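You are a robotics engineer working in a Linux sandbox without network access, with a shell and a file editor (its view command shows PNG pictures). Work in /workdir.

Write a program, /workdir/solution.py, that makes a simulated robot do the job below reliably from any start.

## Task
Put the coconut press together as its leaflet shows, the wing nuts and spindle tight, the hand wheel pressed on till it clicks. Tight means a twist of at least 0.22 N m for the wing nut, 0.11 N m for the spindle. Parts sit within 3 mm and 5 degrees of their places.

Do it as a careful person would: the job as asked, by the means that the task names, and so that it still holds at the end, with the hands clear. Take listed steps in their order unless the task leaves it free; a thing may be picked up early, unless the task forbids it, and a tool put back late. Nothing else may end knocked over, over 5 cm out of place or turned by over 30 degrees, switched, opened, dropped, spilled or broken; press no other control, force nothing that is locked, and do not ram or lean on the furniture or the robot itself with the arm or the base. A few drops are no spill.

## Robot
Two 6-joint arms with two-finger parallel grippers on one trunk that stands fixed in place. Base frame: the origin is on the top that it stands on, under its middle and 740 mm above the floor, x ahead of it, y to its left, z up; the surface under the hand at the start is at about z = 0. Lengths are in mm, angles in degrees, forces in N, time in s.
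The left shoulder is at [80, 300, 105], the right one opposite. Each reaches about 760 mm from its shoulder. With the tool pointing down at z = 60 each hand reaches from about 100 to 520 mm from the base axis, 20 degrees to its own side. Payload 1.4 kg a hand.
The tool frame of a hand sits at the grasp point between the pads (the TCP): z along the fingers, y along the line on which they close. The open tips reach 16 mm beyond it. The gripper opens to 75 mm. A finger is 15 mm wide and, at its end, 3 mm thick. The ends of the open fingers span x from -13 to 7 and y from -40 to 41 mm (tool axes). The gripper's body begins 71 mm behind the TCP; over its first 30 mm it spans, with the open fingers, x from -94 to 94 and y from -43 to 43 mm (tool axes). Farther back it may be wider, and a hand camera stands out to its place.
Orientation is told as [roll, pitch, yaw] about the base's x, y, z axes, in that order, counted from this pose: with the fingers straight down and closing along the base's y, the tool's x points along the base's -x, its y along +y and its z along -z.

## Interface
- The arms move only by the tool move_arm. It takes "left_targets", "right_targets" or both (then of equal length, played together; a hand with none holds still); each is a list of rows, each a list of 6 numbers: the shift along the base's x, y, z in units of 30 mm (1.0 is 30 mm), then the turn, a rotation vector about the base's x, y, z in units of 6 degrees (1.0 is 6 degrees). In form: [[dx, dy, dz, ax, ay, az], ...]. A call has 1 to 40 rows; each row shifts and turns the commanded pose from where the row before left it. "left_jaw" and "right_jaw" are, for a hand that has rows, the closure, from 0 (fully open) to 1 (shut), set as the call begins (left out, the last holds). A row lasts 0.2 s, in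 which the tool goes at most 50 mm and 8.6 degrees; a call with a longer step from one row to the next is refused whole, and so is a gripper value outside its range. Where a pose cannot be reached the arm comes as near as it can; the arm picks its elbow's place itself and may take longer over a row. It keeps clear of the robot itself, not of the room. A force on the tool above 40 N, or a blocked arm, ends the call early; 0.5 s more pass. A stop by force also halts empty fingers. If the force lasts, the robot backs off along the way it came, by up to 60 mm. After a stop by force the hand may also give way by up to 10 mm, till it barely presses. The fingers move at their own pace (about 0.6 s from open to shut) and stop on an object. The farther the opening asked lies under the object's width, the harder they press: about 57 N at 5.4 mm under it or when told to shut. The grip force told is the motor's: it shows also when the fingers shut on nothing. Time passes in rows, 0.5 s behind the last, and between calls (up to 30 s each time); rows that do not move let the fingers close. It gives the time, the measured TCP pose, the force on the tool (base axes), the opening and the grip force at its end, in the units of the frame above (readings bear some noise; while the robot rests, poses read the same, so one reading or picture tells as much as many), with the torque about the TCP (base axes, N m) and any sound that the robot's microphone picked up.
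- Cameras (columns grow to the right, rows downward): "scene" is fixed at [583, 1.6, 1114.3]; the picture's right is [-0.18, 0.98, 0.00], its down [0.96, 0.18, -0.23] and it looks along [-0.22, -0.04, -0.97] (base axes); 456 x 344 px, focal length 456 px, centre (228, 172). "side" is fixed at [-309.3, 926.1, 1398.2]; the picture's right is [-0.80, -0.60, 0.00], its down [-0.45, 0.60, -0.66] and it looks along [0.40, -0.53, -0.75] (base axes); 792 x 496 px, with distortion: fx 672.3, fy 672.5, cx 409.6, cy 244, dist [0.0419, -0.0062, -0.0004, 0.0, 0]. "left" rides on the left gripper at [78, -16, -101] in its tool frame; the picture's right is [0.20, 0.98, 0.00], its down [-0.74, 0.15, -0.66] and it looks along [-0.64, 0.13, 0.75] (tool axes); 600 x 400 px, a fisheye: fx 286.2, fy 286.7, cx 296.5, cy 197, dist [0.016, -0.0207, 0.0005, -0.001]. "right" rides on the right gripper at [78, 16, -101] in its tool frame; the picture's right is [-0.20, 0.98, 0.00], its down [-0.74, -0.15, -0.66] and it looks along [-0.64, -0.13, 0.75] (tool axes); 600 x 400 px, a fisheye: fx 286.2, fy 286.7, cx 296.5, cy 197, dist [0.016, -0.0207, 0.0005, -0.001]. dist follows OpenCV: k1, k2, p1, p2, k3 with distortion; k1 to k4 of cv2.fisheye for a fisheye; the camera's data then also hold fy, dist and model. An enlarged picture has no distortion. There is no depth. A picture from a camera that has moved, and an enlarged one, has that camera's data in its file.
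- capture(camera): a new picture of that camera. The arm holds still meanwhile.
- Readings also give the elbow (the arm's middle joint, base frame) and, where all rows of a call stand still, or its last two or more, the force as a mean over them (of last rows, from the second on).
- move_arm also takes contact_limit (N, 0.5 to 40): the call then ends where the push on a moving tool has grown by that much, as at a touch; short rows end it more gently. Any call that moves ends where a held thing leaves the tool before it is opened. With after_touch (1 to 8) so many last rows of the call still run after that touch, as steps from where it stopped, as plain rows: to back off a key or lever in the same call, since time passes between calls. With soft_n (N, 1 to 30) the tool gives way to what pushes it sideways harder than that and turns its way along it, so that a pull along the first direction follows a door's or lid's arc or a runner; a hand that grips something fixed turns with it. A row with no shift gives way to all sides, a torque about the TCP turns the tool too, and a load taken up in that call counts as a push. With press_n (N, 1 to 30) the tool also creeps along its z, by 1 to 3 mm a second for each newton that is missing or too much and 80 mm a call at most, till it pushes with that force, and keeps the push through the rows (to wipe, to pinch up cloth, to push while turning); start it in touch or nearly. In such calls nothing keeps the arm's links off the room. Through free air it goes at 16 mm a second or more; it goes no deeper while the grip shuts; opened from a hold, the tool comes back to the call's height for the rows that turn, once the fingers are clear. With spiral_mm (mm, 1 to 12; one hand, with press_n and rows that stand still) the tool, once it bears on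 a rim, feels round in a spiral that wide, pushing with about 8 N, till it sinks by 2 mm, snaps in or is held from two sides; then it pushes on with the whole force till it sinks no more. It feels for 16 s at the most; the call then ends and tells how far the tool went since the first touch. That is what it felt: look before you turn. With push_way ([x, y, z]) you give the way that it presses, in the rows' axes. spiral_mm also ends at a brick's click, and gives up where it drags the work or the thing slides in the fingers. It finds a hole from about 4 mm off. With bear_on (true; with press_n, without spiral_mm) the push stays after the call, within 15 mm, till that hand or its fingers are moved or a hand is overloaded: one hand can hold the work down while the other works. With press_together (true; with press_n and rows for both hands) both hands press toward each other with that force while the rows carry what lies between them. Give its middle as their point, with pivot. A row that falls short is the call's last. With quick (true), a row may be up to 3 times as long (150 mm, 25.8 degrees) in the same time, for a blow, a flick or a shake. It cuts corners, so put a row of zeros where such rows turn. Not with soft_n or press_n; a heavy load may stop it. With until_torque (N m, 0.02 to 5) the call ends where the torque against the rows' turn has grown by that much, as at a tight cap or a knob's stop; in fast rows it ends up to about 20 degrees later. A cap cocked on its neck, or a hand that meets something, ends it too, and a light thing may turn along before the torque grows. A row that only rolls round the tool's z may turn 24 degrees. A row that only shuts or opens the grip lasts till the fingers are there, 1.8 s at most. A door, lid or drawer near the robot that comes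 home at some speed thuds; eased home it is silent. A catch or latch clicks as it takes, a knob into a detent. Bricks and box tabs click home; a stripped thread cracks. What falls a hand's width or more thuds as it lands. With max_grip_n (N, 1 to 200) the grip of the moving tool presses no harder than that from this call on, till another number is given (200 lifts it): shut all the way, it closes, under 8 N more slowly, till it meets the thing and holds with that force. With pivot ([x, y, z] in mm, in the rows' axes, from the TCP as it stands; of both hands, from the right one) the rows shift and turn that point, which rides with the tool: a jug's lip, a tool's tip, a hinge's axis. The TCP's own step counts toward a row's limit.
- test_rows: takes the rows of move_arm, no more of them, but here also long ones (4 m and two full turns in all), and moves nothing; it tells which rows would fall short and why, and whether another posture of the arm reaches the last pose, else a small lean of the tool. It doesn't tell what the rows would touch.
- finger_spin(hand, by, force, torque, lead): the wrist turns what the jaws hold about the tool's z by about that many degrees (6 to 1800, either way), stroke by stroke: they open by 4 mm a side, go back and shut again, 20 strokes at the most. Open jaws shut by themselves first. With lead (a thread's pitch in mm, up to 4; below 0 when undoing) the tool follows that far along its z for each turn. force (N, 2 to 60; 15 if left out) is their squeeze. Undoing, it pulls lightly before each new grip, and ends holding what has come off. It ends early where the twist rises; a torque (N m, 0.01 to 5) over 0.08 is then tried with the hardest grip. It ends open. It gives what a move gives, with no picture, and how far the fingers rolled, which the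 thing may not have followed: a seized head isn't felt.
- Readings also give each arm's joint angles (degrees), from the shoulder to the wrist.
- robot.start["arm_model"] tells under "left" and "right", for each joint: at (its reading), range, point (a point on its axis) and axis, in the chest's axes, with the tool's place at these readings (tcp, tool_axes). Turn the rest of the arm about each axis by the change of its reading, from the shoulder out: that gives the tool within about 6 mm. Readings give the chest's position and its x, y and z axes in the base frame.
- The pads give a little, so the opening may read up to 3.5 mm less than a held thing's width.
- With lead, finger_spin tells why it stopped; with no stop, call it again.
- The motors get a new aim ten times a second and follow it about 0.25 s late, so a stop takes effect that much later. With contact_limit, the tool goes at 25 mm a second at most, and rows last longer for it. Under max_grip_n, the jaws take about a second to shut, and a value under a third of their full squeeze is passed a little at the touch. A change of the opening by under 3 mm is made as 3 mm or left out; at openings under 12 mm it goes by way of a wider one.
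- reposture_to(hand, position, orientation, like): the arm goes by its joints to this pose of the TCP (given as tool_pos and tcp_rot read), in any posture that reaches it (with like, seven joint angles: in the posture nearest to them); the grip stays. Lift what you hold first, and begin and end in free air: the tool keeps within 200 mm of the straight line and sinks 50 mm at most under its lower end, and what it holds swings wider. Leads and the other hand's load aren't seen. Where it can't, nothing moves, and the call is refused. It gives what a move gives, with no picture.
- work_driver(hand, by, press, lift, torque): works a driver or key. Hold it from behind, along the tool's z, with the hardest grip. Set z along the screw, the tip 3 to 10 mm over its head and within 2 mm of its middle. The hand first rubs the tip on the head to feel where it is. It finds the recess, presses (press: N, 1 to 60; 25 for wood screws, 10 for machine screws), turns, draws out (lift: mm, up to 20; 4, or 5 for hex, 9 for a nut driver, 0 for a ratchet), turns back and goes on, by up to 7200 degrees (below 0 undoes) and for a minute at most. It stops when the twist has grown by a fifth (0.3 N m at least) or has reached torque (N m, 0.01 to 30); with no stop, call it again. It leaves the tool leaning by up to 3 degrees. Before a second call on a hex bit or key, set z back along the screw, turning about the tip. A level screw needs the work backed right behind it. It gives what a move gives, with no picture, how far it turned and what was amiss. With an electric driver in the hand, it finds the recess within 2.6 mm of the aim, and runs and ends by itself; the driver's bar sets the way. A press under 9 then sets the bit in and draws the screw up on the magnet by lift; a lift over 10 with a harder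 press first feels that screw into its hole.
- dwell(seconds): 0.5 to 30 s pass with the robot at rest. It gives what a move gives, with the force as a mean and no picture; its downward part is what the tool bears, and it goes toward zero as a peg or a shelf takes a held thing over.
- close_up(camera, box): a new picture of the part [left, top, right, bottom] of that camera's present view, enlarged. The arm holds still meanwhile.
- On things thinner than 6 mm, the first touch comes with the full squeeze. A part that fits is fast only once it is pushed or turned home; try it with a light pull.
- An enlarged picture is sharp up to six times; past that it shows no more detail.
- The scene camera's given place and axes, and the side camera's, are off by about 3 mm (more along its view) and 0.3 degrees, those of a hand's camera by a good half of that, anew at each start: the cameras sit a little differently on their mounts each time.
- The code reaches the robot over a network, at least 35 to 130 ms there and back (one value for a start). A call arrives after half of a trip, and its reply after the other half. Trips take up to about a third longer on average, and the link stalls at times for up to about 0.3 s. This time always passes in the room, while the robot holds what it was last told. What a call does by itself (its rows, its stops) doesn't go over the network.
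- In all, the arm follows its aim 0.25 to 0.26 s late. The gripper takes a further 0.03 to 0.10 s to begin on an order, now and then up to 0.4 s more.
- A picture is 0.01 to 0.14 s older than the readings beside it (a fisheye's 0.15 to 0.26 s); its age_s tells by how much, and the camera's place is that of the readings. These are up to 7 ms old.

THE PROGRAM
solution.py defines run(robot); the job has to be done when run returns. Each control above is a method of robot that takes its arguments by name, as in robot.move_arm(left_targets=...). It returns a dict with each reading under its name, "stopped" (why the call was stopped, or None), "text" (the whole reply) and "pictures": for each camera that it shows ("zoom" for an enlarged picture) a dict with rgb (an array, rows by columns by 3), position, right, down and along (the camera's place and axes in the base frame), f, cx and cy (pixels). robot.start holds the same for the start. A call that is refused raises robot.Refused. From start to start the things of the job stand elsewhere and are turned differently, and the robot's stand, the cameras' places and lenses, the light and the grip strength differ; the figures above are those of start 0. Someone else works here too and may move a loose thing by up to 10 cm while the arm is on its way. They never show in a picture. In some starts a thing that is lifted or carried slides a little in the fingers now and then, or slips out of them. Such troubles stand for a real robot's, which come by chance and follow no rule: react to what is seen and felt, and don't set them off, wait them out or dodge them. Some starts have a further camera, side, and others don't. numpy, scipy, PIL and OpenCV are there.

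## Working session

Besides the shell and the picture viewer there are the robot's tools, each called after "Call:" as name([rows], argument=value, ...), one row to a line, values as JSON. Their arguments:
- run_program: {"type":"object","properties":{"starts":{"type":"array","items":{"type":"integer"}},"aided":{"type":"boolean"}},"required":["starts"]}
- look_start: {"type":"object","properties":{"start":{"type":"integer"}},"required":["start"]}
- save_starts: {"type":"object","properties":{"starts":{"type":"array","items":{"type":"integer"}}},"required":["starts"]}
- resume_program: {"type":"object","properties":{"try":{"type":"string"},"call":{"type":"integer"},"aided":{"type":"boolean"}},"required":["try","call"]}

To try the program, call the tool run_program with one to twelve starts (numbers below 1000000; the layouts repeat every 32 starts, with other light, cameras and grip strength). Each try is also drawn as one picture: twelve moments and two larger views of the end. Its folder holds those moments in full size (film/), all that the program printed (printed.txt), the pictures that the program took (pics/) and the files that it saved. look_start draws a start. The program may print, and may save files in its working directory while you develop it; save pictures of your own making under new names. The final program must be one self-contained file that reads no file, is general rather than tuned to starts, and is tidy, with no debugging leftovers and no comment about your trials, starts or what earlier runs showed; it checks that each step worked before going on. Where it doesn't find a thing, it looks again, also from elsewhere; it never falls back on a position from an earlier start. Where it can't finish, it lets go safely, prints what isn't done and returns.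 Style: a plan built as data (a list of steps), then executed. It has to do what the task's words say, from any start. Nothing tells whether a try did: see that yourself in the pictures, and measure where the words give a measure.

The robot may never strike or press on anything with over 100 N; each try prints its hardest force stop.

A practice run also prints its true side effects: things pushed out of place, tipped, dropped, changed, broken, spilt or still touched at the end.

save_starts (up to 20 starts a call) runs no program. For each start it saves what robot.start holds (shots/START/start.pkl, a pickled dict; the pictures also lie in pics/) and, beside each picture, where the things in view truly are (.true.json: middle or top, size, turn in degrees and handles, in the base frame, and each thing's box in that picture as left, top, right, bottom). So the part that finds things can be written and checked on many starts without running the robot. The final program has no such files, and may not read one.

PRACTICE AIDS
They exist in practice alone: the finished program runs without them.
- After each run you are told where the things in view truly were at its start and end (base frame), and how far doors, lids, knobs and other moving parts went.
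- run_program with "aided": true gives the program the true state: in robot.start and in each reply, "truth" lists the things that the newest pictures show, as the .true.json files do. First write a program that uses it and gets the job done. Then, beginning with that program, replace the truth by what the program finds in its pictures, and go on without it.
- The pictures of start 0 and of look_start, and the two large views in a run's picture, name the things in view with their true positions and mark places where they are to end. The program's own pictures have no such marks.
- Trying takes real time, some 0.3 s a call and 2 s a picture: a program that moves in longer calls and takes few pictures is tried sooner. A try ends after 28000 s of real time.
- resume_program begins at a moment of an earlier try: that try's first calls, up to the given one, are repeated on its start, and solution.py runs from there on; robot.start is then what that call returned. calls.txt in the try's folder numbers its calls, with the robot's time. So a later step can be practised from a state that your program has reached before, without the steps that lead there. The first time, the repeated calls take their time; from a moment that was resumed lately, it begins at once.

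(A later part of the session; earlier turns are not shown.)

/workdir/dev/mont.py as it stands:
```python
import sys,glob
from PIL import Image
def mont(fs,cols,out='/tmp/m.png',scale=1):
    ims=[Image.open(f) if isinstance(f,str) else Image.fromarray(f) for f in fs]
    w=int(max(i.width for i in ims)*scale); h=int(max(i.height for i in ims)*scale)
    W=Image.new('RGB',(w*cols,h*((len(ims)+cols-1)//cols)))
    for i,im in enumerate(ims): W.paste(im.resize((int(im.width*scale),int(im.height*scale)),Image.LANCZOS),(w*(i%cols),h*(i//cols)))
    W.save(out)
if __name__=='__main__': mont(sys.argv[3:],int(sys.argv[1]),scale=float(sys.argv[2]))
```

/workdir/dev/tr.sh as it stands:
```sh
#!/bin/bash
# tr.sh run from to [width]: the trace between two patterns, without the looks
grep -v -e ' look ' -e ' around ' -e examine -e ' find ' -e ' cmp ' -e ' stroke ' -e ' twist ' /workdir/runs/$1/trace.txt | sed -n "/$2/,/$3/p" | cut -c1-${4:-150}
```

View /workdir/runs/034_start139/film.png

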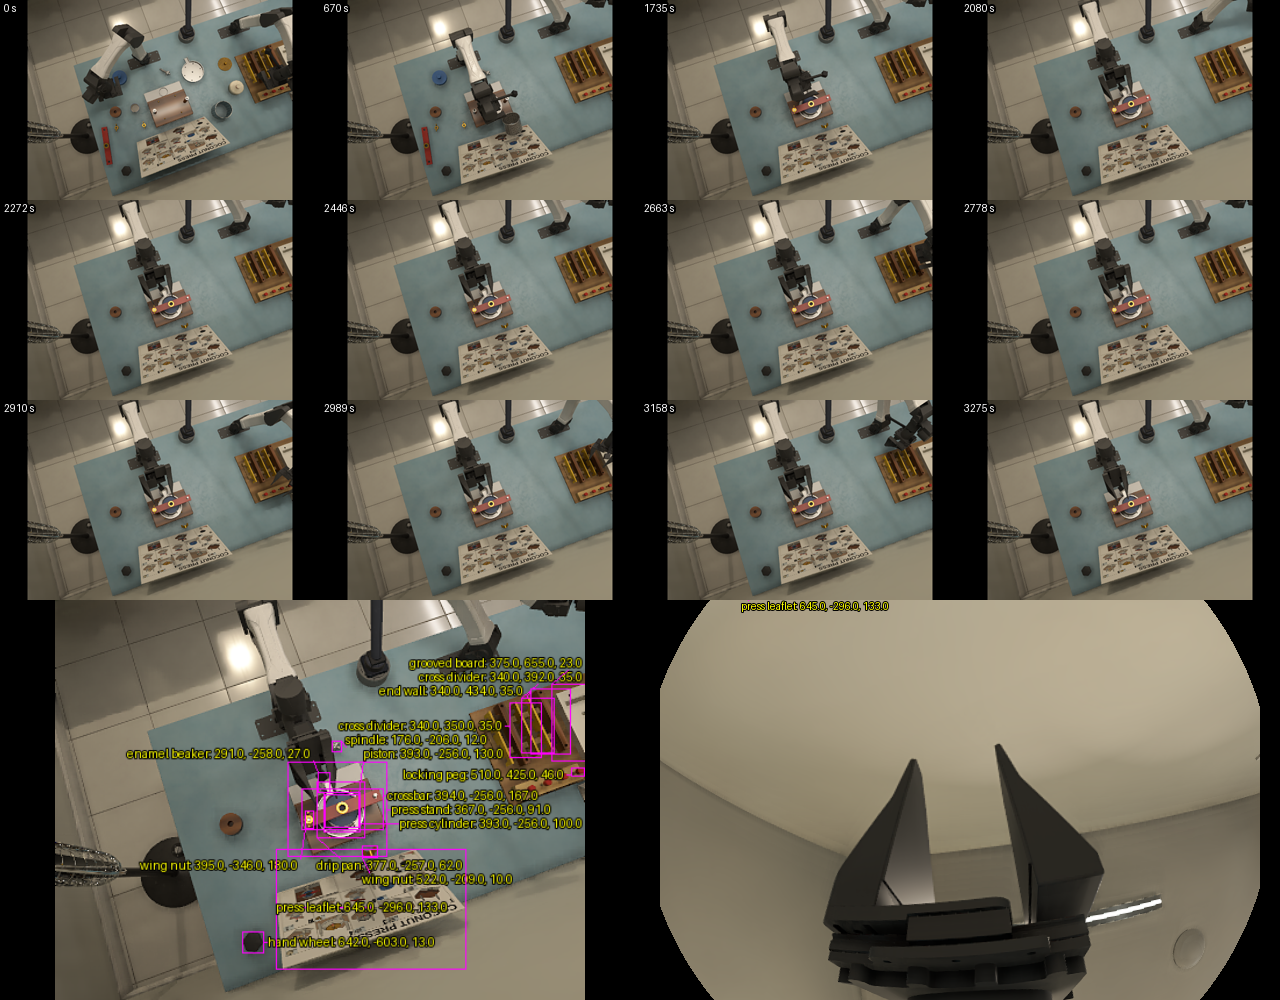

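```bash
cd /workdir && cat dev/slips.py | head -30; dev/tr.sh 034_start139 'DROP second' 'zzz' 210 | grep -v -e settle -e ' drag ' | head -70
```

```text
import pickle,glob,sys,numpy as np,re
np.set_printoptions(precision=0,suppress=True)
for f in sorted(g for r in sys.argv[1:] for g in glob.glob('/workdir/runs/%s*/moves.pkl'%r)):
    M=pickle.load(open(f,'rb'))
    for i,(n,name,k,r) in enumerate(M):
        s=r.get('stopped')
        if s and ('left' in s and 'tool' in s or 'leav' in s or 'slip' in s or 'lost' in s) :
            hand='left' if 'left_targets' in k else 'right'
            print(f.split('/')[3],n,s[:70],np.array(r[hand+'_tool_pos']))
954 1308 DROP second nut [437.62 -242.92 240.37] lies [522.00 -209.00 10.00] tilt 90 z [-8.00 28.00]
954 1308 TROUBLE second nut injected drop drop:2836 < send:2829 < follow:1122 < glide:1154 < drive:1788 < go:1791
957 1313 lose second nut [427.78 -222.74 233.88]
963 1324 leads second nut [0.12 485.15 229.78 46.58 0.12 500.87 235.99 62.92 0.11 359.51 222.34 46.58 0.10 326.43 224.57 42.76 0.10 273.56 327.78 94.20 0.10 383.46 329.88 94.20]
975 1336 make out second nut [485.15 229.78 46.58] -0.15 [510.03 258.70 61.19] 105.13 [0.55 0.38 0.22 0.32] ov0944
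987 1357 make out second nut [500.87 235.99 62.92] -0.17 [504.26 273.11 76.15] 170.17 [0.25 0.40 0.44 0.37] ov0945
999 1378 make out second nut [359.51 222.34 46.58] 0.47 [382.11 208.02 104.18] 85.89 [0.78 0.49 0.30 0.36] ov0946
1001 1407 explore [412.00 -576.00] 1.07 right []
1004 1407 leads second nut []
1005 1412 explore [116.00 -476.00] 0.46 right []
1008 1412 leads second nut []
1009 1419 explore [248.00 -60.00] 0.43 right []
1012 1419 leads second nut []
1013 1426 explore [624.00 -576.00] 0.28 right []
1016 1426 leads second nut []
1020 1436 leads second nut [0.12 501.48 235.11 62.92 0.12 281.92 227.28 42.76 0.11 457.81 360.25 96.28 0.11 314.24 223.18 42.76 0.10 385.29 330.13 94.20 0.10 273.00 325.91 94.20]
1033 1451 make out second nut [281.92 227.28 42.76] 0.08 [290.95 252.07 35.91] 79.50 [0.69 0.40 0.45 0.51] ov0960
1045 1475 make out second nut [457.81 360.25 96.28] 0.01 [486.29 400.39 89.34] 88.93 [0.66 0.43 0.12 0.26] ov0961
1046 1495 explore [408.00 196.00] 0.20 left []
1049 1495 leads second nut [0.12 457.56 245.81 97.28 0.12 473.10 283.64 97.28 0.11 459.19 360.39 97.28]
1061 1503 make out second nut [457.56 245.81 97.28] -0.02 [517.03 260.44 35.33] 116.38 [0.48 0.47 0.26 0.54] ov0962
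1073 1527 make out second nut [473.10 283.64 97.28] 0.15 [520.21 237.81 57.06] 91.99 [0.67 0.34] ov0963
1085 1551 make out second nut [459.19 360.39 97.28] 0.08 [437.00 275.65 210.48] 88.25 [0.56 0.48 0.32] ov0964
1085 1551 explore [728.00 -392.00] 0.19 None []
1087 1582 explore [488.00 -192.00] 0.15 right []
1090 1582 leads second nut []
1092 1597 explore [624.00 444.00] 0.12 left []
1095 1597 leads second nut [0.11 522.64 393.15 97.21 0.10 352.72 353.32 97.21 0.10 522.71 307.68 97.21]
1107 1604 make out second nut [522.64 393.15 97.21] 0.35 [561.43 470.24 64.23] 68.31 [0.63 0.48 0.32] ov0970
1119 1628 make out second nut [352.72 353.32 97.21] 0.63 [381.23 326.81 102.58] 82.19 [0.78 0.44 0.28 0.45] ov0971
1131 1652 make out second nut [522.71 307.68 97.21] -0.07 [515.23 314.46 71.72] 91.81 [0.42 0.58 0.23 0.41] ov0972
1132 1673 explore [-36.00 68.00] 0.11 left []
1135 1673 leads second nut [0.07 316.21 -277.53 73.30 0.06 331.30 -198.34 61.65 0.06 124.00 281.12 144.20]
1148 1694 make out second nut [316.21 -277.53 73.30] 0.62 [316.69 -258.42 105.73] 87.14 [0.56 0.81 0.43 0.33] ov0990
1160 1718 make out second nut [331.30 -198.34 61.65] 0.09 [361.34 -227.32 140.27] 102.56 [0.55 0.48 0.52] ov1003
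1172 1743 make out second nut [124.00 281.12 144.20] 0.05 [89.27 271.70 145.60] 82.00 [0.53 0.83] ov1004
1173 1761 TROUBLE second nut the left arm fell short send:1092 < send:2830 < follow:1122 < glide:1154 < drive:1788 < park:1810
1177 1769 leads second nut [0.12 501.84 236.84 62.92 0.12 485.64 228.87 50.41 0.11 353.16 222.96 46.58 0.11 283.80 228.60 42.76 0.10 273.31 327.61 94.20 0.10 380.19 329.98 94.20]
1189 1782 make out second nut [501.84 236.84 62.92] -0.20 [520.17 242.29 48.75] 91.52 [0.64 0.31 0.25 0.18] ov1005
1201 1806 make out second nut [485.64 228.87 50.41] -0.18 [511.64 236.04 71.00] 99.17 [0.59 0.52 0.12 0.53] ov1006
1213 1828 make out second nut [353.16 222.96 46.58] 0.70 [389.21 209.88 101.26] 94.57 [0.79 0.44 0.34 0.45] ov1007
1215 1857 explore [712.00 -116.00] 0.10 left []
1218 1857 leads second nut []
1218 1857 explore [720.00 -280.00] 0.08 None []
1220 1870 explore [80.00 476.00] 0.07 left []
1223 1870 leads second nut []
1225 1884 explore [708.00 -492.00] 0.06 right []
1228 1884 leads second nut [0.06 441.06 -313.45 65.92]
1240 1892 make out second nut [441.06 -313.45 65.92] 0.74 [427.94 -301.43 82.28] 96.10 [0.73 0.52 0.42] ov1028
1241 1913 explore [20.00 -656.00] 0.05 right []
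1244 1913 leads second nut []
1248 1925 leads second nut [0.12 279.00 228.11 42.76 0.12 328.85 224.04 42.76 0.12 500.51 236.06 62.92 0.11 453.04 357.61 96.28 0.10 383.10 330.08 94.21 0.10 273.02 325.84 94.21]
1261 1941 make out second nut [279.00 228.11 42.76] 0.18 [294.11 258.39 18.41] 94.98 [0.71 0.57 0.42 0.38] ov1032
1273 1962 make out second nut [328.85 224.04 42.76] 0.19 [257.05 230.81 70.71] 137.66 [0.70 0.35 0.29] ov1033
1274 1980 explore [716.00 268.00] 0.05 left []
1277 1980 leads second nut [0.11 527.02 287.79 96.41 0.10 424.94 324.36 97.30 0.10 522.54 247.80 84.04]
1289 1987 make out second nut [527.02 287.79 96.41] 0.37 [520.86 221.53 41.42] 91.11 [0.61 0.37] ov1034
1301 2009 make out second nut [424.94 324.36 97.30] 1.11 [382.56 321.88 109.26] 84.11 [0.78 0.53 0.43] ov1035
1313 2029 make out second nut [522.54 247.80 84.04] -0.11 [483.00 180.60 65.29] 46.69 [0.51 0.19] ov1036
1313 2029 explore [728.00 -392.00] 0.05 None []
1315 2058 explore [356.00 -128.00] 0.05 right []
1318 2058 leads second nut []
1318 2058 explore [720.00 -196.00] 0.04 None []
1319 2064 explore [648.00 -608.00] 0.03 right []
1322 2064 leads second nut []
1324 2079 explore [20.00 648.00] 0.03 left []
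1327 2079 leads second nut [0.07 241.94 330.31 86.45 0.07 224.50 287.89 33.61 0.07 237.46 305.21 73.64]
1339 2090 make out second nut [241.94 330.31 86.45] 0.78 [301.30 329.27 103.29] 84.36 [0.76 0.66 0.36 0.21] ov1050
1351 2112 make out second nut [224.50 287.89 33.61] 0.18 [267.54 221.11 134.87] 103.87 [0.70 0.52] ov1053
1363 2138 make out second nut [237.46 305.21 73.64] 0.34 [304.80 321.80 117.85] 70.47 [0.57 0.47] ov1054
```

```bash
cd /workdir && cat dev/off.py dev/why2.py; python3 dev/mont.py 3 1.3 runs/034_start130/film/11_* runs/034_start131/film/11_* runs/034_start102/film/11_*; for r in 130 131 102; do dev/tr.sh 034_start$r 'DROP \(cyl\|pis\|cro\)' zzz 200 | grep -v -e settle -e ' drag ' | head -14; done
```

```text
# offline: load(run,tag) -> Job from a checkpoint
exec(open('/workdir/dev/lib.py').read()); exec(open('/workdir/dev/harness.py').read())
def trace(*a,**k): pass
def load(run,tag): return restore('/workdir/runs/%s/cp_%s.pkl'%(run,tag.replace(' ','_')),None)
def step_of(n): return [s for s in PLAN if s.part==n][0]
def topview(w,focus=None,half=170,extra=(),arm_q=None,scale=None):
    W=w.world; c=np.array([350,0]) if focus is None else np.array(focus[:2]); half=half if focus is not None else 700
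    k=scale or 330/half; n=int(2*half*k); im=np.full((n,n,3),255,np.uint8)
    px=lambda p:(np.c_[(c[1]-np.atleast_2d(p)[:,1]),(c[0]-np.atleast_2d(p)[:,0])]*k+n/2).astype(np.int32)
    for m,col in ((W.top,(235,235,235)),(W.bare,(255,235,215))):
        for u,v in px(AREA[m>0]): cv2.rectangle(im,(int(u-2*k),int(v-2*k)),(int(u+2*k),int(v+2*k)),col,-1)
    for shape,pose in W.obstacles()+list(extra):
        for piece in shape.pieces: cv2.polylines(im,[cv2.convexHull(px(apply(pose,piece)))],True,(0,0,0),1)
    for n_,t in W.things.items():
        if t.known: cv2.putText(im,n_,tuple(int(v) for v in px(t.pose()[:3,3])[0]),0,.4,(0,0,255),1)
    if arm_q:
        for arm,q,gap in arm_q:
            for b in arm.balls(q,gap): cv2.circle(im,tuple(int(v) for v in px(b[:3])[0]),max(int(b[3]*k),1),(0,150,0),1)
    return im
exec(open('/workdir/dev/fall3.py').read().replace("if __name__=='__main__':","if False:"))
for k in map(int,sys.argv[1:]):
    w,th,s=world(k); g=grips_of(th); tools=th.pose()@alike(th.kind)@g.frames[:,None]; best=[]
    for a in w.arms:
        room=Room(w.world,a,alone=True); q=joints_for(shifted(tools[...,None,:,:],np.c_[[0,15,30,50]]*-tools[...,None,:3,2]),a.base); e=a.ease(q).min(-1)
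        for i,j in np.argwhere(e>2.5):
            b=a.balls(q[i,j],g.openings[i])[...,:-2,:]; sp=room.gaps(b)/np.interp(b[...,3],(2,8,20,46),(1.6,4,7,12)); l,m=np.unravel_index(sp.argmin(),sp.shape)
            best.append((sp.min(),a.name[0],int(g.tilts[i]),int(lean_of(DOWN@tools[i,j,:3,:3])*np.sign(tools[i,j,2,0]+1e-9)),l,np.round(b[l,m]).astype(int).tolist()))
    best.sort(key=lambda x:-x[0]); print(k,s['part'],th.middle().round(),'low %.1f'%apply(th.pose(),th.shape.skin)[:,2].min(),len(best),*['%.1f %s g%d w%d l%d %s;'%b for b in best[:2]])
566 765 DROP cylinder [396.47 -4.68 236.82] lies [461.00 -162.00 47.00] tilt 90 z [-9.00 104.00]
566 765 TROUBLE cylinder injected drop drop:2836 < send:2829 < follow:1122 < glide:1154 < drive:1788 < go:1791
576 786 clutter [180.00 480.00 0.00] [500.00 696.00 90.00]
576 786 choose cylinder pan left 3.12 3 40.00 [347.16 -4.38 56.02]
580 799 TROUBLE cylinder things are not as they were at the cylinder pick:2276 < carry_out:2411 < take_to_seat:2443 < attempt:2704 < do:2719
590 822 lose cylinder [337.01 -7.79 97.90]
593 828 leads cylinder [0.25 462.01 -105.55 16.00 0.16 287.48 -136.32 16.00 0.14 394.30 -178.08 30.07 0.11 414.44 -297.77 16.00 0.10 294.11 -418.03 16.00 0.10 477.21 -114.02 16.00]
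605 841 make out cylinder [462.01 -105.55 16.00] 3.72 [461.48 -161.22 47.22] 90.41 [0.95 0.99 0.84 0.99] ov0638
606 852 explore [456.00 -28.00] 0.23 right ['spindle']
613 868 explore [360.00 152.00] 0.18 left ['spindle']
620 883 explore [328.00 -148.00] 0.15 right ['spindle']
626 888 explore [244.00 -376.00] 0.06 right ['spindle']
633 906 explore [-80.00 444.00] 0.05 left ['spindle']
639 915 explore [596.00 512.00] 0.05 left ['spindle']
475 478 DROP piston [354.78 -163.44 218.89] lies [332.00 -301.00 25.00] tilt 149 z [-22.00 72.00]
475 478 TROUBLE piston injected drop drop:2836 < send:2829 < follow:1122 < glide:1154 < drive:1788 < go:1791
476 480 lose piston [363.37 -144.18 236.73]
481 486 leads piston [0.42 334.28 -301.49 16.00 0.39 326.27 -288.14 16.00 0.34 348.08 -317.20 16.00 0.26 325.95 -288.19 16.00 0.21 354.09 -327.74 16.00 0.16 328.13 -286.94 16.00]
495 499 make out piston [334.28 -301.49 16.00] 4.27 [332.04 -299.60 24.73] 147.16 [0.94 0.95 0.96 0.95] ov0528
495 499 clutter [228.00 432.00 0.00] [552.00 632.00 90.00]
495 499 TROUBLE piston no hand gets at the piston as it lies meeting:2249 < turn_over:2417 < take_to_seat:2436 < attempt:2704 < do:2719
498 518 clutter [228.00 432.00 0.00] [552.00 632.00 90.00]
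498 518 TROUBLE piston no hand gets at the piston as it lies meeting:2249 < turn_over:2417 < take_to_seat:2436 < attempt:2704 < do:2719
501 523 clutter [228.00 432.00 0.00] [552.00 632.00 90.00]
501 523 TROUBLE piston no hand gets at the piston as it lies meeting:2249 < turn_over:2417 < take_to_seat:2436 < attempt:2704 < do:2719
504 530 clutter [228.00 432.00 0.00] [552.00 632.00 90.00]
504 530 TROUBLE piston no hand gets at the piston as it lies meeting:2249 < turn_over:2417 < take_to_seat:2436 < attempt:2704 < do:2719
507 536 clutter [228.00 432.00 0.00] [552.00 632.00 90.00]
451 433 DROP crossbar [401.49 6.21 214.86] lies [482.00 -22.00 16.00] tilt 90 z [0.00 32.00]
451 433 TROUBLE crossbar injected drop drop:2836 < send:2829 < follow:1122 < glide:1154 < drive:1788 < go:1791
466 468 lose crossbar [343.01 32.96 167.03]
469 475 leads crossbar [0.11 485.68 -19.30 16.00 0.11 452.19 -116.62 16.00 0.10 485.69 -24.09 16.00]
481 487 make out crossbar [485.68 -19.30 16.00] 4.74 [479.89 -21.63 15.87] 91.07 [1.00 1.00 0.98 0.93] ov0447
481 487 clutter [172.00 532.00 0.00] [484.00 644.00 90.00]
481 487 TROUBLE crossbar no hand gets at the crossbar as it lies meeting:2249 < turn_over:2417 < take_to_seat:2436 < attempt:2704 < do:2719
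487 519 clutter [172.00 532.00 0.00] [484.00 644.00 90.00]
487 519 TROUBLE crossbar no hand gets at the crossbar as it lies meeting:2249 < turn_over:2417 < take_to_seat:2436 < attempt:2704 < do:2719
493 530 clutter [172.00 532.00 0.00] [484.00 644.00 90.00]
493 530 TROUBLE crossbar no hand gets at the crossbar as it lies meeting:2249 < turn_over:2417 < take_to_seat:2436 < attempt:2704 < do:2719
499 541 clutter [172.00 532.00 0.00] [484.00 644.00 90.00]
499 541 TROUBLE crossbar no hand gets at the crossbar as it lies meeting:2249 < turn_over:2417 < take_to_seat:2436 < attempt:2704 < do:2719
505 552 clutter [172.00 532.00 0.00] [484.00 644.00 90.00]
```

View /tmp/m.png

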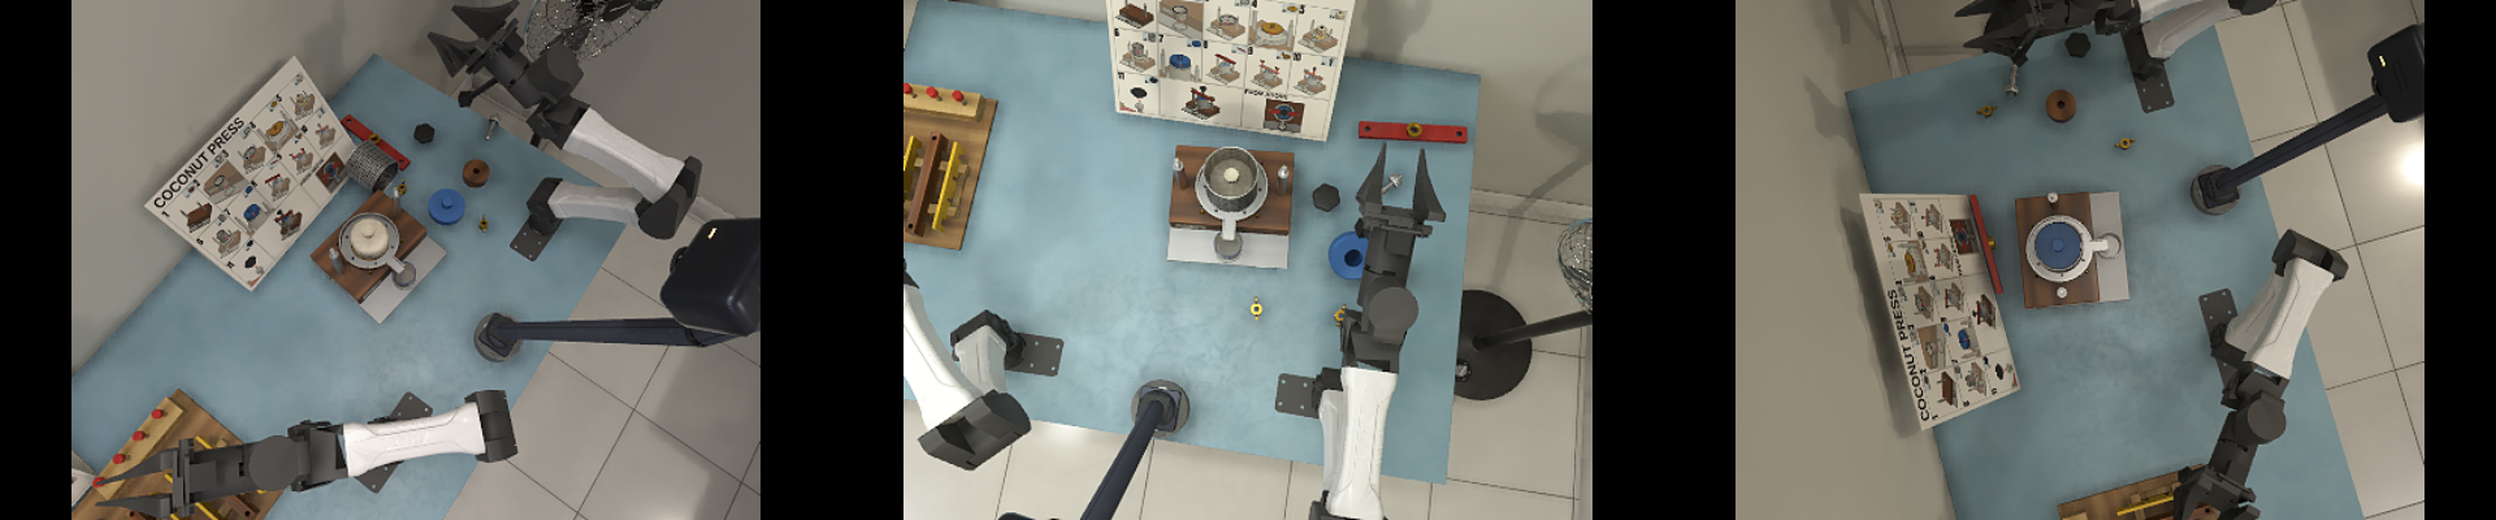

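```bash
cd /workdir && cat src/60_world.py src/45_hand.py
```

```text
# ---------------------------------------------------------------- the things on the table, and looking at them

CELL = 4.0
AREA = np.stack(np.meshgrid(np.arange(-80, 800, CELL), np.arange(-800, 760, CELL), indexing="ij"), -1)
ARM_FOOT = Shape([(0, 0, [(0, 0, 0), (55, 0, 0), (55, 55, 0), (51, 85, 0), (51, 135, 0), (0, 150, 0)])],
                 [np.vstack([box((-34, 34), (-101, 101), (0, 46)), box((-24, 24), (-91, 91), (55,))])])
MAST = turned((0, 0, 0), (50, 0, 0), (50, 90, 0), (32, 100, 0), (32, 900, 0), (0, 900, 0))


def distance_from(place):
    """How far each cell of the table lies from a place."""
    return np.linalg.norm(AREA - place[:2], axis=2)


class Survey:
    """A whole picture, read for where on the table each colour lies."""

    def __init__(self, view, eye, shapes, balls):
        self.view, self.eye, self.back = view, eye, inv(eye)
        self.open = np.ones(view.size[::-1], np.uint8)
        self._pixels, self._maps = {}, {}
        centres = apply(self.back, balls[:, :3])
        for centre, radius in zip(centres, balls[:, 3]):
            if np.linalg.norm(centre) > 1.6 * radius:
                across = unit(np.cross(centre, X))
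                self.cover(centre + circle(radius + 1, 0, 10)[:, :2] @ [across, unit(np.cross(centre, across))])
        for shape, pose in shapes:
            self.cover_shape(shape, pose)
        self.colours = view.colours()
        uv, inside = self.pixels(0)
        top = view.sample(self.colours, uv[inside & (view.sample(self.open, uv) > 0)][::5])
        self.top, self.bare = np.zeros((2, *AREA.shape[:2]), np.uint8)
        if len(top) > 100:
            self.colours[..., :3] -= np.median(top[(top[:, 0] < np.percentile(top[:, 0], 12) + 0.1), :3], axis=0)
            labels, _ = ndimage.label(ndimage.binary_opening(self.map("table", 0) > 0.6, iterations=3))
            self.bare[:] = (labels > 0) & (np.bincount(labels.ravel())[labels] > 400)
            cells = np.argwhere(self.bare)
            if len(cells):
                cv2.fillConvexPoly(self.top, cv2.convexHull(cells[:, ::-1].astype(np.int32)), 1)

    def cover(self, points):
        points = points[unit(points)[:, 2] > 0.2]
        if len(points) > 2:
            outline = self.view.project(points).clip(-4000, 4000).round().astype(np.int32)
            cv2.fillConvexPoly(self.open, cv2.convexHull(outline), 0)
            self._maps.clear()

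    def cover_shape(self, shape, pose):
        for piece in shape.pieces:
            self.cover(apply(self.back @ pose, piece))

    def pixels(self, z):
        if z not in self._pixels:
            points = apply(self.back, np.dstack([AREA, np.full(AREA.shape[:2], z)])).astype(np.float32)
            self._pixels[z] = self.view.project(points).astype(np.float32), self.view.shows(points, 1)
        return self._pixels[z]

    def map(self, colour, z):
        """For each cell at height z, how much it shows the colour (None: whether it is in sight)."""
        if (colour, z) not in self._maps:
            share = self.open.astype(np.float32)
            if colour:
                middle, spread = COLOURS[colour]
                like = np.exp(-(((self.colours - middle) / spread) ** 4).sum(2))
                share *= np.maximum(like, 0.8 * (colour in GLOSSY) * (self.view.rgb.min(2) > 225))
            uv, inside = self.pixels(z)
            self._maps[colour, z] = cv2.remap(share, uv, None, cv2.INTER_LINEAR) * inside
        return self._maps[colour, z]

    def mean(self, colour, points):
        """For each cell as the origin, the mean of the colour's map at the points."""
        total, (rows, columns) = np.zeros(AREA.shape[:2], np.float32), AREA.shape[:2]
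        for i, j, k in np.round(points / [CELL, CELL, 8]).astype(int):
            total[max(-i, 0):rows - max(i, 0), max(-j, 0):columns - max(j, 0)] += \
                self.map(colour, 8.0 * k)[max(i, 0):rows - max(-i, 0), max(j, 0):columns - max(-j, 0)]
        return total / len(points)

    def likely(self, kind, count, within):
        """The places where the colours suit a part best: (score, x, y, yaw)."""
        period, marks, best, yaws = kind.period, kind.marks(), 0, 0
        for yaw in np.arange(0, period, np.clip(900 / kind.shape.radius, 5, 22.5)) if period > 60 else [0]:
            T, score = flat(0, 0, yaw), self.top * within
            for colour, points in marks:
                points = apply(T, points)
                if colour == "table":
                    score = score * ((self.mean(colour, points) + 0.12) / (self.mean(None, points) + 0.2)) ** 2
                else:
                    score = score * self.mean(colour, points) / (0.6 * self.mean(None, points) + 0.4)
            best, yaws = np.maximum(best, score), np.where(score > best, yaw, yaws)
        best, found = cv2.GaussianBlur(best, (0, 0), 0.8), []
        for _ in range(count):
            at = np.unravel_index(best.argmax(), best.shape)
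            found.append((best[at], *AREA[at], yaws[at]))
            best[distance_from(AREA[at]) < max(0.6 * kind.shape.radius, 25)] = 0
        return found


class World:
    FLOOR = np.diag(np.square([0.12, 0.12, 0.2, 0.06, 0.06, 0.06]))

    def __init__(self, robot):
        self.robot, self.belief = robot, Belief()
        self.arms = [Arm(robot, name, self.belief) for name in ("left", "right")]
        self.arms[0].other, self.arms[1].other = self.arms[::-1]
        self.fixed = [Thing(self.belief, name).put(View(picture).pose, [3.5, 3.5, 5, 0.35, 0.35, 0.35])
                      for name, picture in robot.start["pictures"].items() if name in ("scene", "side")]
        self.lenses = {name: View(picture) for name, picture in robot.start["pictures"].items()}
        self.things = {name: Thing(self.belief, name, KINDS[name.split()[-1]]) for name in
                       ("stand", "leaflet", "pan", "crossbar", "piston", "sieve", "bag", "cylinder", "block",
                        "beaker", "wheel", "first nut", "second nut", "spindle")}
        self.fixtures = [(ARM_FOOT, flat(*arm.base[:2])) for arm in self.arms] + [(MAST, flat(0, 0))]
        self.top, self.bare, self.warm = np.zeros((3, *AREA.shape[:2]), np.uint8)
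        self.hope = np.ones(AREA.shape[:2])         # where a missing thing may be
        self.odd = np.zeros(AREA.shape[:2], bool)   # where something unknown was seen
        self.vain = collections.defaultdict(list)   # where each camera has looked for each thing in vain
        self.clutter, self.ghosts = [], {}
        self.met = {name: set() for name in self.lenses}

    def __getitem__(self, name):
        return self.things[name]

    def shapes(self, but=()):
        return self.fixtures + [(thing.shape, thing.pose()) for thing in self.things.values()
                                if thing.known and thing not in but]

    def obstacles(self, but=()):
        """The shapes, and also the clutter and the last places of lost things."""
        return self.shapes(but) + self.clutter + [ghost for thing, ghost in self.ghosts.items() if not thing.known]

    def screen(self, camera, but):
        back = inv(camera.pose())
        balls = placed(back, np.vstack([arm.bulk() for arm in self.arms]))
        balls = balls[np.linalg.norm(balls[:, :3], axis=1) > 1.5 * balls[:, 3]]
        balls[:, 3] = 1.2 * balls[:, 3] + 1
        return Screen([(shape, back @ pose) for shape, pose in self.shapes(but)], balls)

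    def picture(self, camera, points=None):
        """A new picture: the whole view, or a close-up of the points. None if they are out of view."""
        if points is None:
            return View(self.robot.capture(camera=camera.name)["pictures"][camera.name])
        lens, points = self.lenses[camera.name], apply(inv(camera.pose()), points)
        points = points[lens.shows(points, 0)]
        if len(points) < 2:
            return None
        uv = lens.project(points)
        shape = np.ones(2) if lens.fisheye else lens.size / lens.size.min()
        least = max(120 * lens.f[0] / np.linalg.norm(points.mean(0)), lens.size.min() / 6)
        half = np.minimum(max(least, *(1.15 * np.ptp(uv, axis=0) / shape)) * shape, lens.size) / 2
        if lens.fisheye and half[0] > 150:
            return self.picture(camera)
        middle = ((uv.min(0) + uv.max(0)) / 2).clip(half, lens.size - half)
        corners = np.r_[middle - half, middle + half].round().astype(int).tolist()
        return View(self.robot.close_up(camera=camera.name, box=corners)["pictures"]["zoom"])

    def fit(self, view, camera, thing, company=(), stirred=False):
        pose, spread = thing.seen_from(camera, stirred)
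        members = [(other.shape, inv(thing.pose()) @ other.pose()) for other in (thing, *company)]
        fit = Fit(view, members, pose, self.screen(camera, (thing, *company)))
        fit.search(spread)
        fit.refine(spread)
        return fit

    def learn(self, camera, thing, fit, loose=1.0):
        self.belief.learn(lambda: inv(camera.pose()) @ thing.pose(), thing.keys + camera.keys,
                          fit.pose, fit.H, fit.pull, self.FLOOR * loose ** 2)

    def survey(self, camera, but=()):
        return Survey(self.picture(camera), camera.pose(), self.shapes(but), np.vstack([arm.bulk() for arm in self.arms]))

    def stand_up(self, thing, x, y, yaw, sigma):
        """Take a thing to lie on the table there."""
        turns_ = np.array([1, 1, 0, 0, 0, min(1.5, 50 / thing.shape.radius) * (thing.kind.period > 0)])
        thing.put(flat(x, y, yaw) @ thing.kind.rest, sigma * turns_ + [0, 0, 0.2, 0.05, 0.05, 0], play=4 * turns_)

    def examine(self, camera, kind, x, y, yaw):
        """Look closely at a place where a part may lie; gives the best fit and its place, or None."""
        back, rest, period, large = inv(camera.pose()), kind.rest, kind.period, kind.shape.radius > 100
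        corners = np.vstack([apply(flat(x, y, yaw + turn) @ rest, 1.1 * kind.shape.corners)
                             for turn in ((0, 180) if large else (0, 90, 180, 270))])
        view = self.picture(camera, corners if kind.doubt < 100 else None)
        if view is None:
            return None
        angles = np.add.outer(np.arange(0, period, 90), np.arange(-12, 13, 3)) if large else np.arange(0, period or 1, 7.5)
        poses = [back @ flat(x, y, yaw + angle) @ rest for angle in angles.ravel()]
        steps = np.linspace(-kind.doubt, kind.doubt, max(15 if period else 25, int(kind.doubt / 2.5)))
        rough, found = Fit(view, [(kind.shape, frame())], poses[0], self.screen(camera, ())), []
        probe = Thing(self.belief, "probe", kind)
        for pose in rough.rank(poses, box(steps, steps, (0,)) @ back[:3, :3].T):
            T = camera.pose() @ pose @ inv(rest)
            if len(found) < 3 and all(abs(wrap(yaw_of(T) - place[2], period)) > 20 for _, place in found):
                place = (T[0, 3], T[1, 3], yaw_of(T))
                self.stand_up(probe, *place, 2.5)
                found.append((self.fit(view, camera, probe), place))
        fit, place = max(found, key=lambda entry: entry[0].match * entry[0].count / (entry[0].count + 40), default=(0, 0))
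        trace("examine", camera.name, [k for k in KINDS if KINDS[k] is kind][0], fit and fit.match, fit and fit.share, fit and fit.count, place, fit=fit or None)
        return (fit, place) if fit and fit.match > 0.55 and fit.share > (0.4 if large else 0.6) else None

    def adopt(self, camera, thing, fit, place):
        self.stand_up(thing, *place, 25)
        self.learn(camera, thing, fit)
        self.met[camera.name].add(thing)
        thing.sure = False

    def find(self, camera, things):
        """Search the camera's whole view for things whose place is not known."""
        survey, fixed = self.survey(camera), camera in self.fixed
        near = distance_from(camera.pose()[:2, 3]) < (2000 if fixed else 330)
        for thing in (thing for thing in things if not thing.fallen):
            trust = near * 0.7 ** sum(distance_from(at) < 25 for at in self.vain[camera, thing])
            places = survey.likely(thing.kind, 3, trust)
            places = [place for place in places if place[0] > max(0.17, 0.6 * places[0][0])]
            found = [(score, self.examine(camera, thing.kind, *at)) for score, *at in places]
            merit, best = max(((score * best[0].match ** 2, best) for score, best in found if best),
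                              key=lambda entry: entry[0], default=(0, None))
            trace("find", camera.name, thing.name, merit, [place[0] for place in places])
            if merit > (0.17 if fixed else 0.12):
                self.adopt(camera, thing, *best)
                survey.cover_shape(thing.shape, thing.pose())
            elif fixed:
                self.vain[camera, thing] += [place[1:3] for place in places]
        seen, plain = near * survey.map(None, 0), near * survey.map("table", 0)
        self.hope = np.minimum(self.hope, 1 - 0.93 * plain) if fixed else self.hope * (1 - 0.7 * seen - 0.25 * plain)
        self.odd |= ndimage.binary_opening(seen - plain > 0.6) & ndimage.binary_fill_holes(survey.bare)
        self.bare |= survey.bare * near
        if fixed:
            self.top |= survey.top
            if self["stand"].known:
                self.warm |= sum(survey.map(colour, 16.0) for colour in ("wood", "brass", "red")) > 0.4

    def note_clutter(self):
        """Take large wooden or painted things that are not of the job as mounds in the way."""
        for thing in self.things.values():
            if thing.known and thing.parent is None and thing.name != "leaflet":
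                outside = thing.shape.distance(apply(inv(thing.pose()), np.insert(AREA, 2, 8, 2).reshape(-1, 3)))
                self.warm &= outside.reshape(self.warm.shape) > 16
        warm = ndimage.binary_closing(self.warm, iterations=3) & (self.bare == 0) & (self.top > 0)
        labels, count = ndimage.label(ndimage.binary_opening(warm, iterations=3))
        self.clutter = []
        for k in range(1, count + 1):
            depth = ndimage.distance_transform_edt(ndimage.binary_fill_holes(labels == k)) * CELL
            if (depth > 0).sum() > 700 and depth.max() > 30:
                tiers = [(AREA[depth > inset], z) for inset, z in ((0, 0), (0, 30), (20, 90))]
                hull = [(x, y, z) for cells, z in tiers for x, y in cells[ConvexHull(cells).vertices]]
                self.clutter.append((Shape([], [hull]), frame()))
                trace("clutter", np.min(hull, 0), np.max(hull, 0))

    def lose(self, thing):
        """Forget a thing's place; it is likeliest to be near there."""
        at = thing.last = thing.middle()
        for camera in self.fixed:
            self.vain[camera, thing] = [at] * 2
        self.hope = np.maximum(self.hope, 0.05 + np.exp(-(distance_from(at) / 130) ** 2))
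        self.ghosts.pop(thing, None)
        if thing.sure and thing.parent is None:
            self.ghosts[thing] = (thing.shape, thing.pose())
        trace("lose", thing.name, at)
        thing.local = thing.parent = None

    def confirm(self, camera, thing):
        """Check that a thing lies on the table as thought: true, false, or None if it cannot be told.

        If it does not, it gets the place near by where it is seen, or is lost.
        """
        match = self.look_at(camera, thing)
        if match is None:
            return None
        if match < 0.8:
            T, local, thing.local = thing.pose(), thing.local, None
            at = apply(T, thing.shape.centre * Z)[:2]
            best, thing.local = not thing.fallen and self.examine(camera, thing.kind, *at, yaw_of(T)), local
            if best and best[0].match > match + 0.1:
                self.adopt(camera, thing, *best)
                return False
            if not match:
                self.lose(thing)
                for other in (camera, *self.fixed):
                    if not thing.known:
                        self.find(other, [thing])
                if not thing.known and thing.name == "stand":
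                    thing.local = local
                return False
        thing.sure = True
        return True

    def recognise(self, view, camera, thing, loose=1.0):
        """Measure a thing in a picture; gives how well it matches, zero if it is not there, None if it is hidden."""
        fit, (pose, spread) = self.fit(view, camera, thing), thing.seen_from(camera)
        if fit.count < 25:
            return None
        stirred = thing.play.any() and (fit.match < 0.85 or fit.surprise(pose, spread + self.FLOOR) > 25)
        if stirred:
            other = self.fit(view, camera, thing, stirred=True)
            fit = other if other.count >= 25 and other.match > fit.match - 0.02 else fit
        surprise = fit.surprise(pose, spread + self.FLOOR * loose ** 2)
        trace("look", camera.name, thing.name, fit.match, fit.count, between(pose, fit.pose), surprise, fit=fit)
        if fit.match < 0.5:
            return 0.0 if fit.share > 0.3 else None
        if stirred and surprise > 25:
            if fit.match < 0.62 or fit.count < 60:              # too little to go by for a jump
                return fit.match if fit.count >= 60 else None
            self.belief.loosen(thing.name, thing.play)
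        self.learn(camera, thing, fit, loose)
        return fit.match

    def look(self, camera, things, points):
        """Measure things in one close-up of the points; gives for each what recognise gives."""
        view = self.picture(camera, points)
        return [view and self.recognise(view, camera, thing) for thing in things]

    def look_at(self, camera, thing, others=()):
        """Measure a thing close up, after the others in the same picture."""
        return self.look(camera, [*others, thing], apply(thing.pose(), thing.shape.corners))[-1]

    def read_sign(self, camera, thing):
        """See which way a part's sign points, and take that as its turn; false if the sign is not seen."""
        sign = thing.kind.sign
        view = self.picture(camera, apply(thing.pose(), circle(np.abs(sign.corners).max(), 0, 12)))
        if not (view and self.recognise(view, camera, thing)):
            return False
        pose = thing.seen_from(camera)[0]
        fit = Fit(view, [(sign, frame())], pose, self.screen(camera, ()))
        for fit.pose in fit.rank(pose @ turns(3), box(*[(-1.5, 0, 1.5)] * 2, (0,)) @ pose[:3, :3].T)[:1]:
            fit.refine(np.eye(6))
        turn = yaw_of(inv(pose) @ fit.pose)
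        trace("sign", camera.name, fit.match, fit.share, fit.count, turn, fit=fit)
        if fit.match < 0.6 or fit.share < 0.5:
            return False
        if abs(turn) > 5:
            thing.local = thing.local @ flat(0, 0, turn)
            self.belief.loosen(thing.name, [0.3, 0.3, 0, 0, 0, 2])
            self.recognise(view, camera, thing)
        return True

    def in_view(self, camera):
        """The things in a camera's view, apart from those in a hand, from the largest in it to the smallest."""
        lens, back, sizes = self.lenses[camera.name], inv(camera.pose()), []
        for thing in self.things.values():
            if thing.known and thing.name != "leaflet" and not isinstance(thing.parent, Arm):
                points = apply(back @ thing.pose(), thing.shape.corners)
                shown = lens.shows(points, 20).mean()
                sizes.append((shown * thing.shape.radius / np.linalg.norm(points.mean(0)), thing.name))
        return [self[name] for size, name in sorted(sizes, reverse=True) if size > 0.055]

    def orient(self, arm):
        """Learn where the hand truly is from all that its camera sees, and check on that; true if it worked."""
        view, things, doubted = self.picture(arm.camera), self.in_view(arm.camera), []
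        if things and not arm.calibrated:
            fit = self.fit(view, arm.camera, things[0], things[1:7])
            trace("orient", arm.name, fit.match, fit.count, between(things[0].seen_from(arm.camera)[0], fit.pose), fit=fit)
            if fit.match < 0.45 or fit.count < 100:
                return False
            self.learn(arm.camera, things[0], fit, 10)
        for rank, thing in enumerate(things):
            if rank < 4 or thing.parent is None:
                fit = self.fit(view, arm.camera, thing)
                trace("around", arm.name, thing.name, fit.match, fit.share, fit.count, between(thing.seen_from(arm.camera)[0], fit.pose), fit=fit)
                if fit.match > 0.55 and fit.count > 30:
                    self.learn(arm.camera, thing, fit, 2)
                if thing.parent is None and fit.share > 0.7 and (fit.match < 0.5 or not thing.sure):
                    doubted.append(thing)
        for thing in doubted if arm.calibrated else ():
            self.confirm(arm.camera, thing)
        return bool(things)

    def check_mount(self, arm):
        """Learn how the camera sits on the hand from the edges of the open fingers."""
        fingers = Thing(self.belief, arm.name + " fingers", Kind(make_fingers(), {})).put(frame(), [0.01] * 6, arm)
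        pose, spread = fingers.seen_from(arm.camera)
        fit = Fit(self.picture(arm.camera), [(fingers.shape, frame())], pose, Screen([], np.zeros((0, 4))))
        fit.search(spread)
        fit.refine(spread)
        trace("mount", arm.name, fit.match, fit.count, between(pose, fit.pose), fit=fit)
        if fit.match > 0.5:
            self.learn(arm.camera, fingers, fit, 3)
# ---------------------------------------------------------------- the robot's bulk, as balls (x, y, z, radius)

FINGER = np.array([(14.5, -8, 6.5, 3), (4, -14, 7, 4), (-2, -19, 7, 5), (-22, -32, 8, 8.5), (-40, -48, 9, 15),
                   (-50, -94, 9, 20), (-63, -96, 9, 24)])          # z, x from, x to, thickness


def finger_balls():
    """The finger on the +y side of shut jaws."""
    balls = []
    for z in (14.5, 11.5, 8, 4, 0, -5, -11, -18, -26, -35, -46, -60):
        low, high, thick = (np.interp(-z, -FINGER[:, 0], FINGER[:, k]) for k in (1, 2, 3))
        r = thick / 2
        count = int(np.ceil((high - low - thick) / max(thick, 4))) + 1
        balls += [(x, r, z, r) for x in np.linspace(low + r, high - r, count)]
    return np.array(balls)


def row_of_balls(a, b, radius, count):
    return np.c_[np.linspace(a, b, count), np.full(count, radius)]


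FINGER_BALLS = finger_balls()
PALM_BALLS = np.vstack([np.c_[box((-82, -56, -30, -4), (-33, -11, 11, 33), (-84,)), np.full(16, 16)],
                        row_of_balls((-44, 0, -110), (-44, 0, -166), 32, 3), [(-82, 0, -110, 16)]])
WRIST_BALLS = np.array([(-40, 0, -5, 38), (-72, 0, 0, 38), (-45, 0, -45, 34), (0, 0, -74, 42)])


def placed(T, balls):
    """Balls carried by a frame, or by each of several."""
    centres = balls[:, :3] @ np.swapaxes(T[..., :3, :3], -1, -2) + T[..., None, :3, 3]
    return np.concatenate([centres, np.broadcast_to(balls[:, 3:], centres.shape[:-1] + (1,))], -1)


def hand_balls(gap):
    finger = FINGER_BALLS + [0, gap / 2, 0, 0]
    return np.vstack([finger, finger * [1, -1, 1, 1], PALM_BALLS])


def make_fingers():
    """The edges of the open fingers that the hand's camera sees."""
    outer = ((8.2, 39.0, 12), (6.4, 42.5, -2), (9.3, 46.1, -24), (9.2, 54.5, -44))
    inner = ((-7, 37.5, 12), (-18.6, 37.5, -2), (-31.6, 37.5, -22), (-44, 37.5, -40))
    lines = [[(x, side * y, z) for x, y, z in line] for side in (-1, 1) for line in (outer, inner)]
    return Shape([], [box((-94, 6), (-43, 43), (-100, -71))], lines)
```

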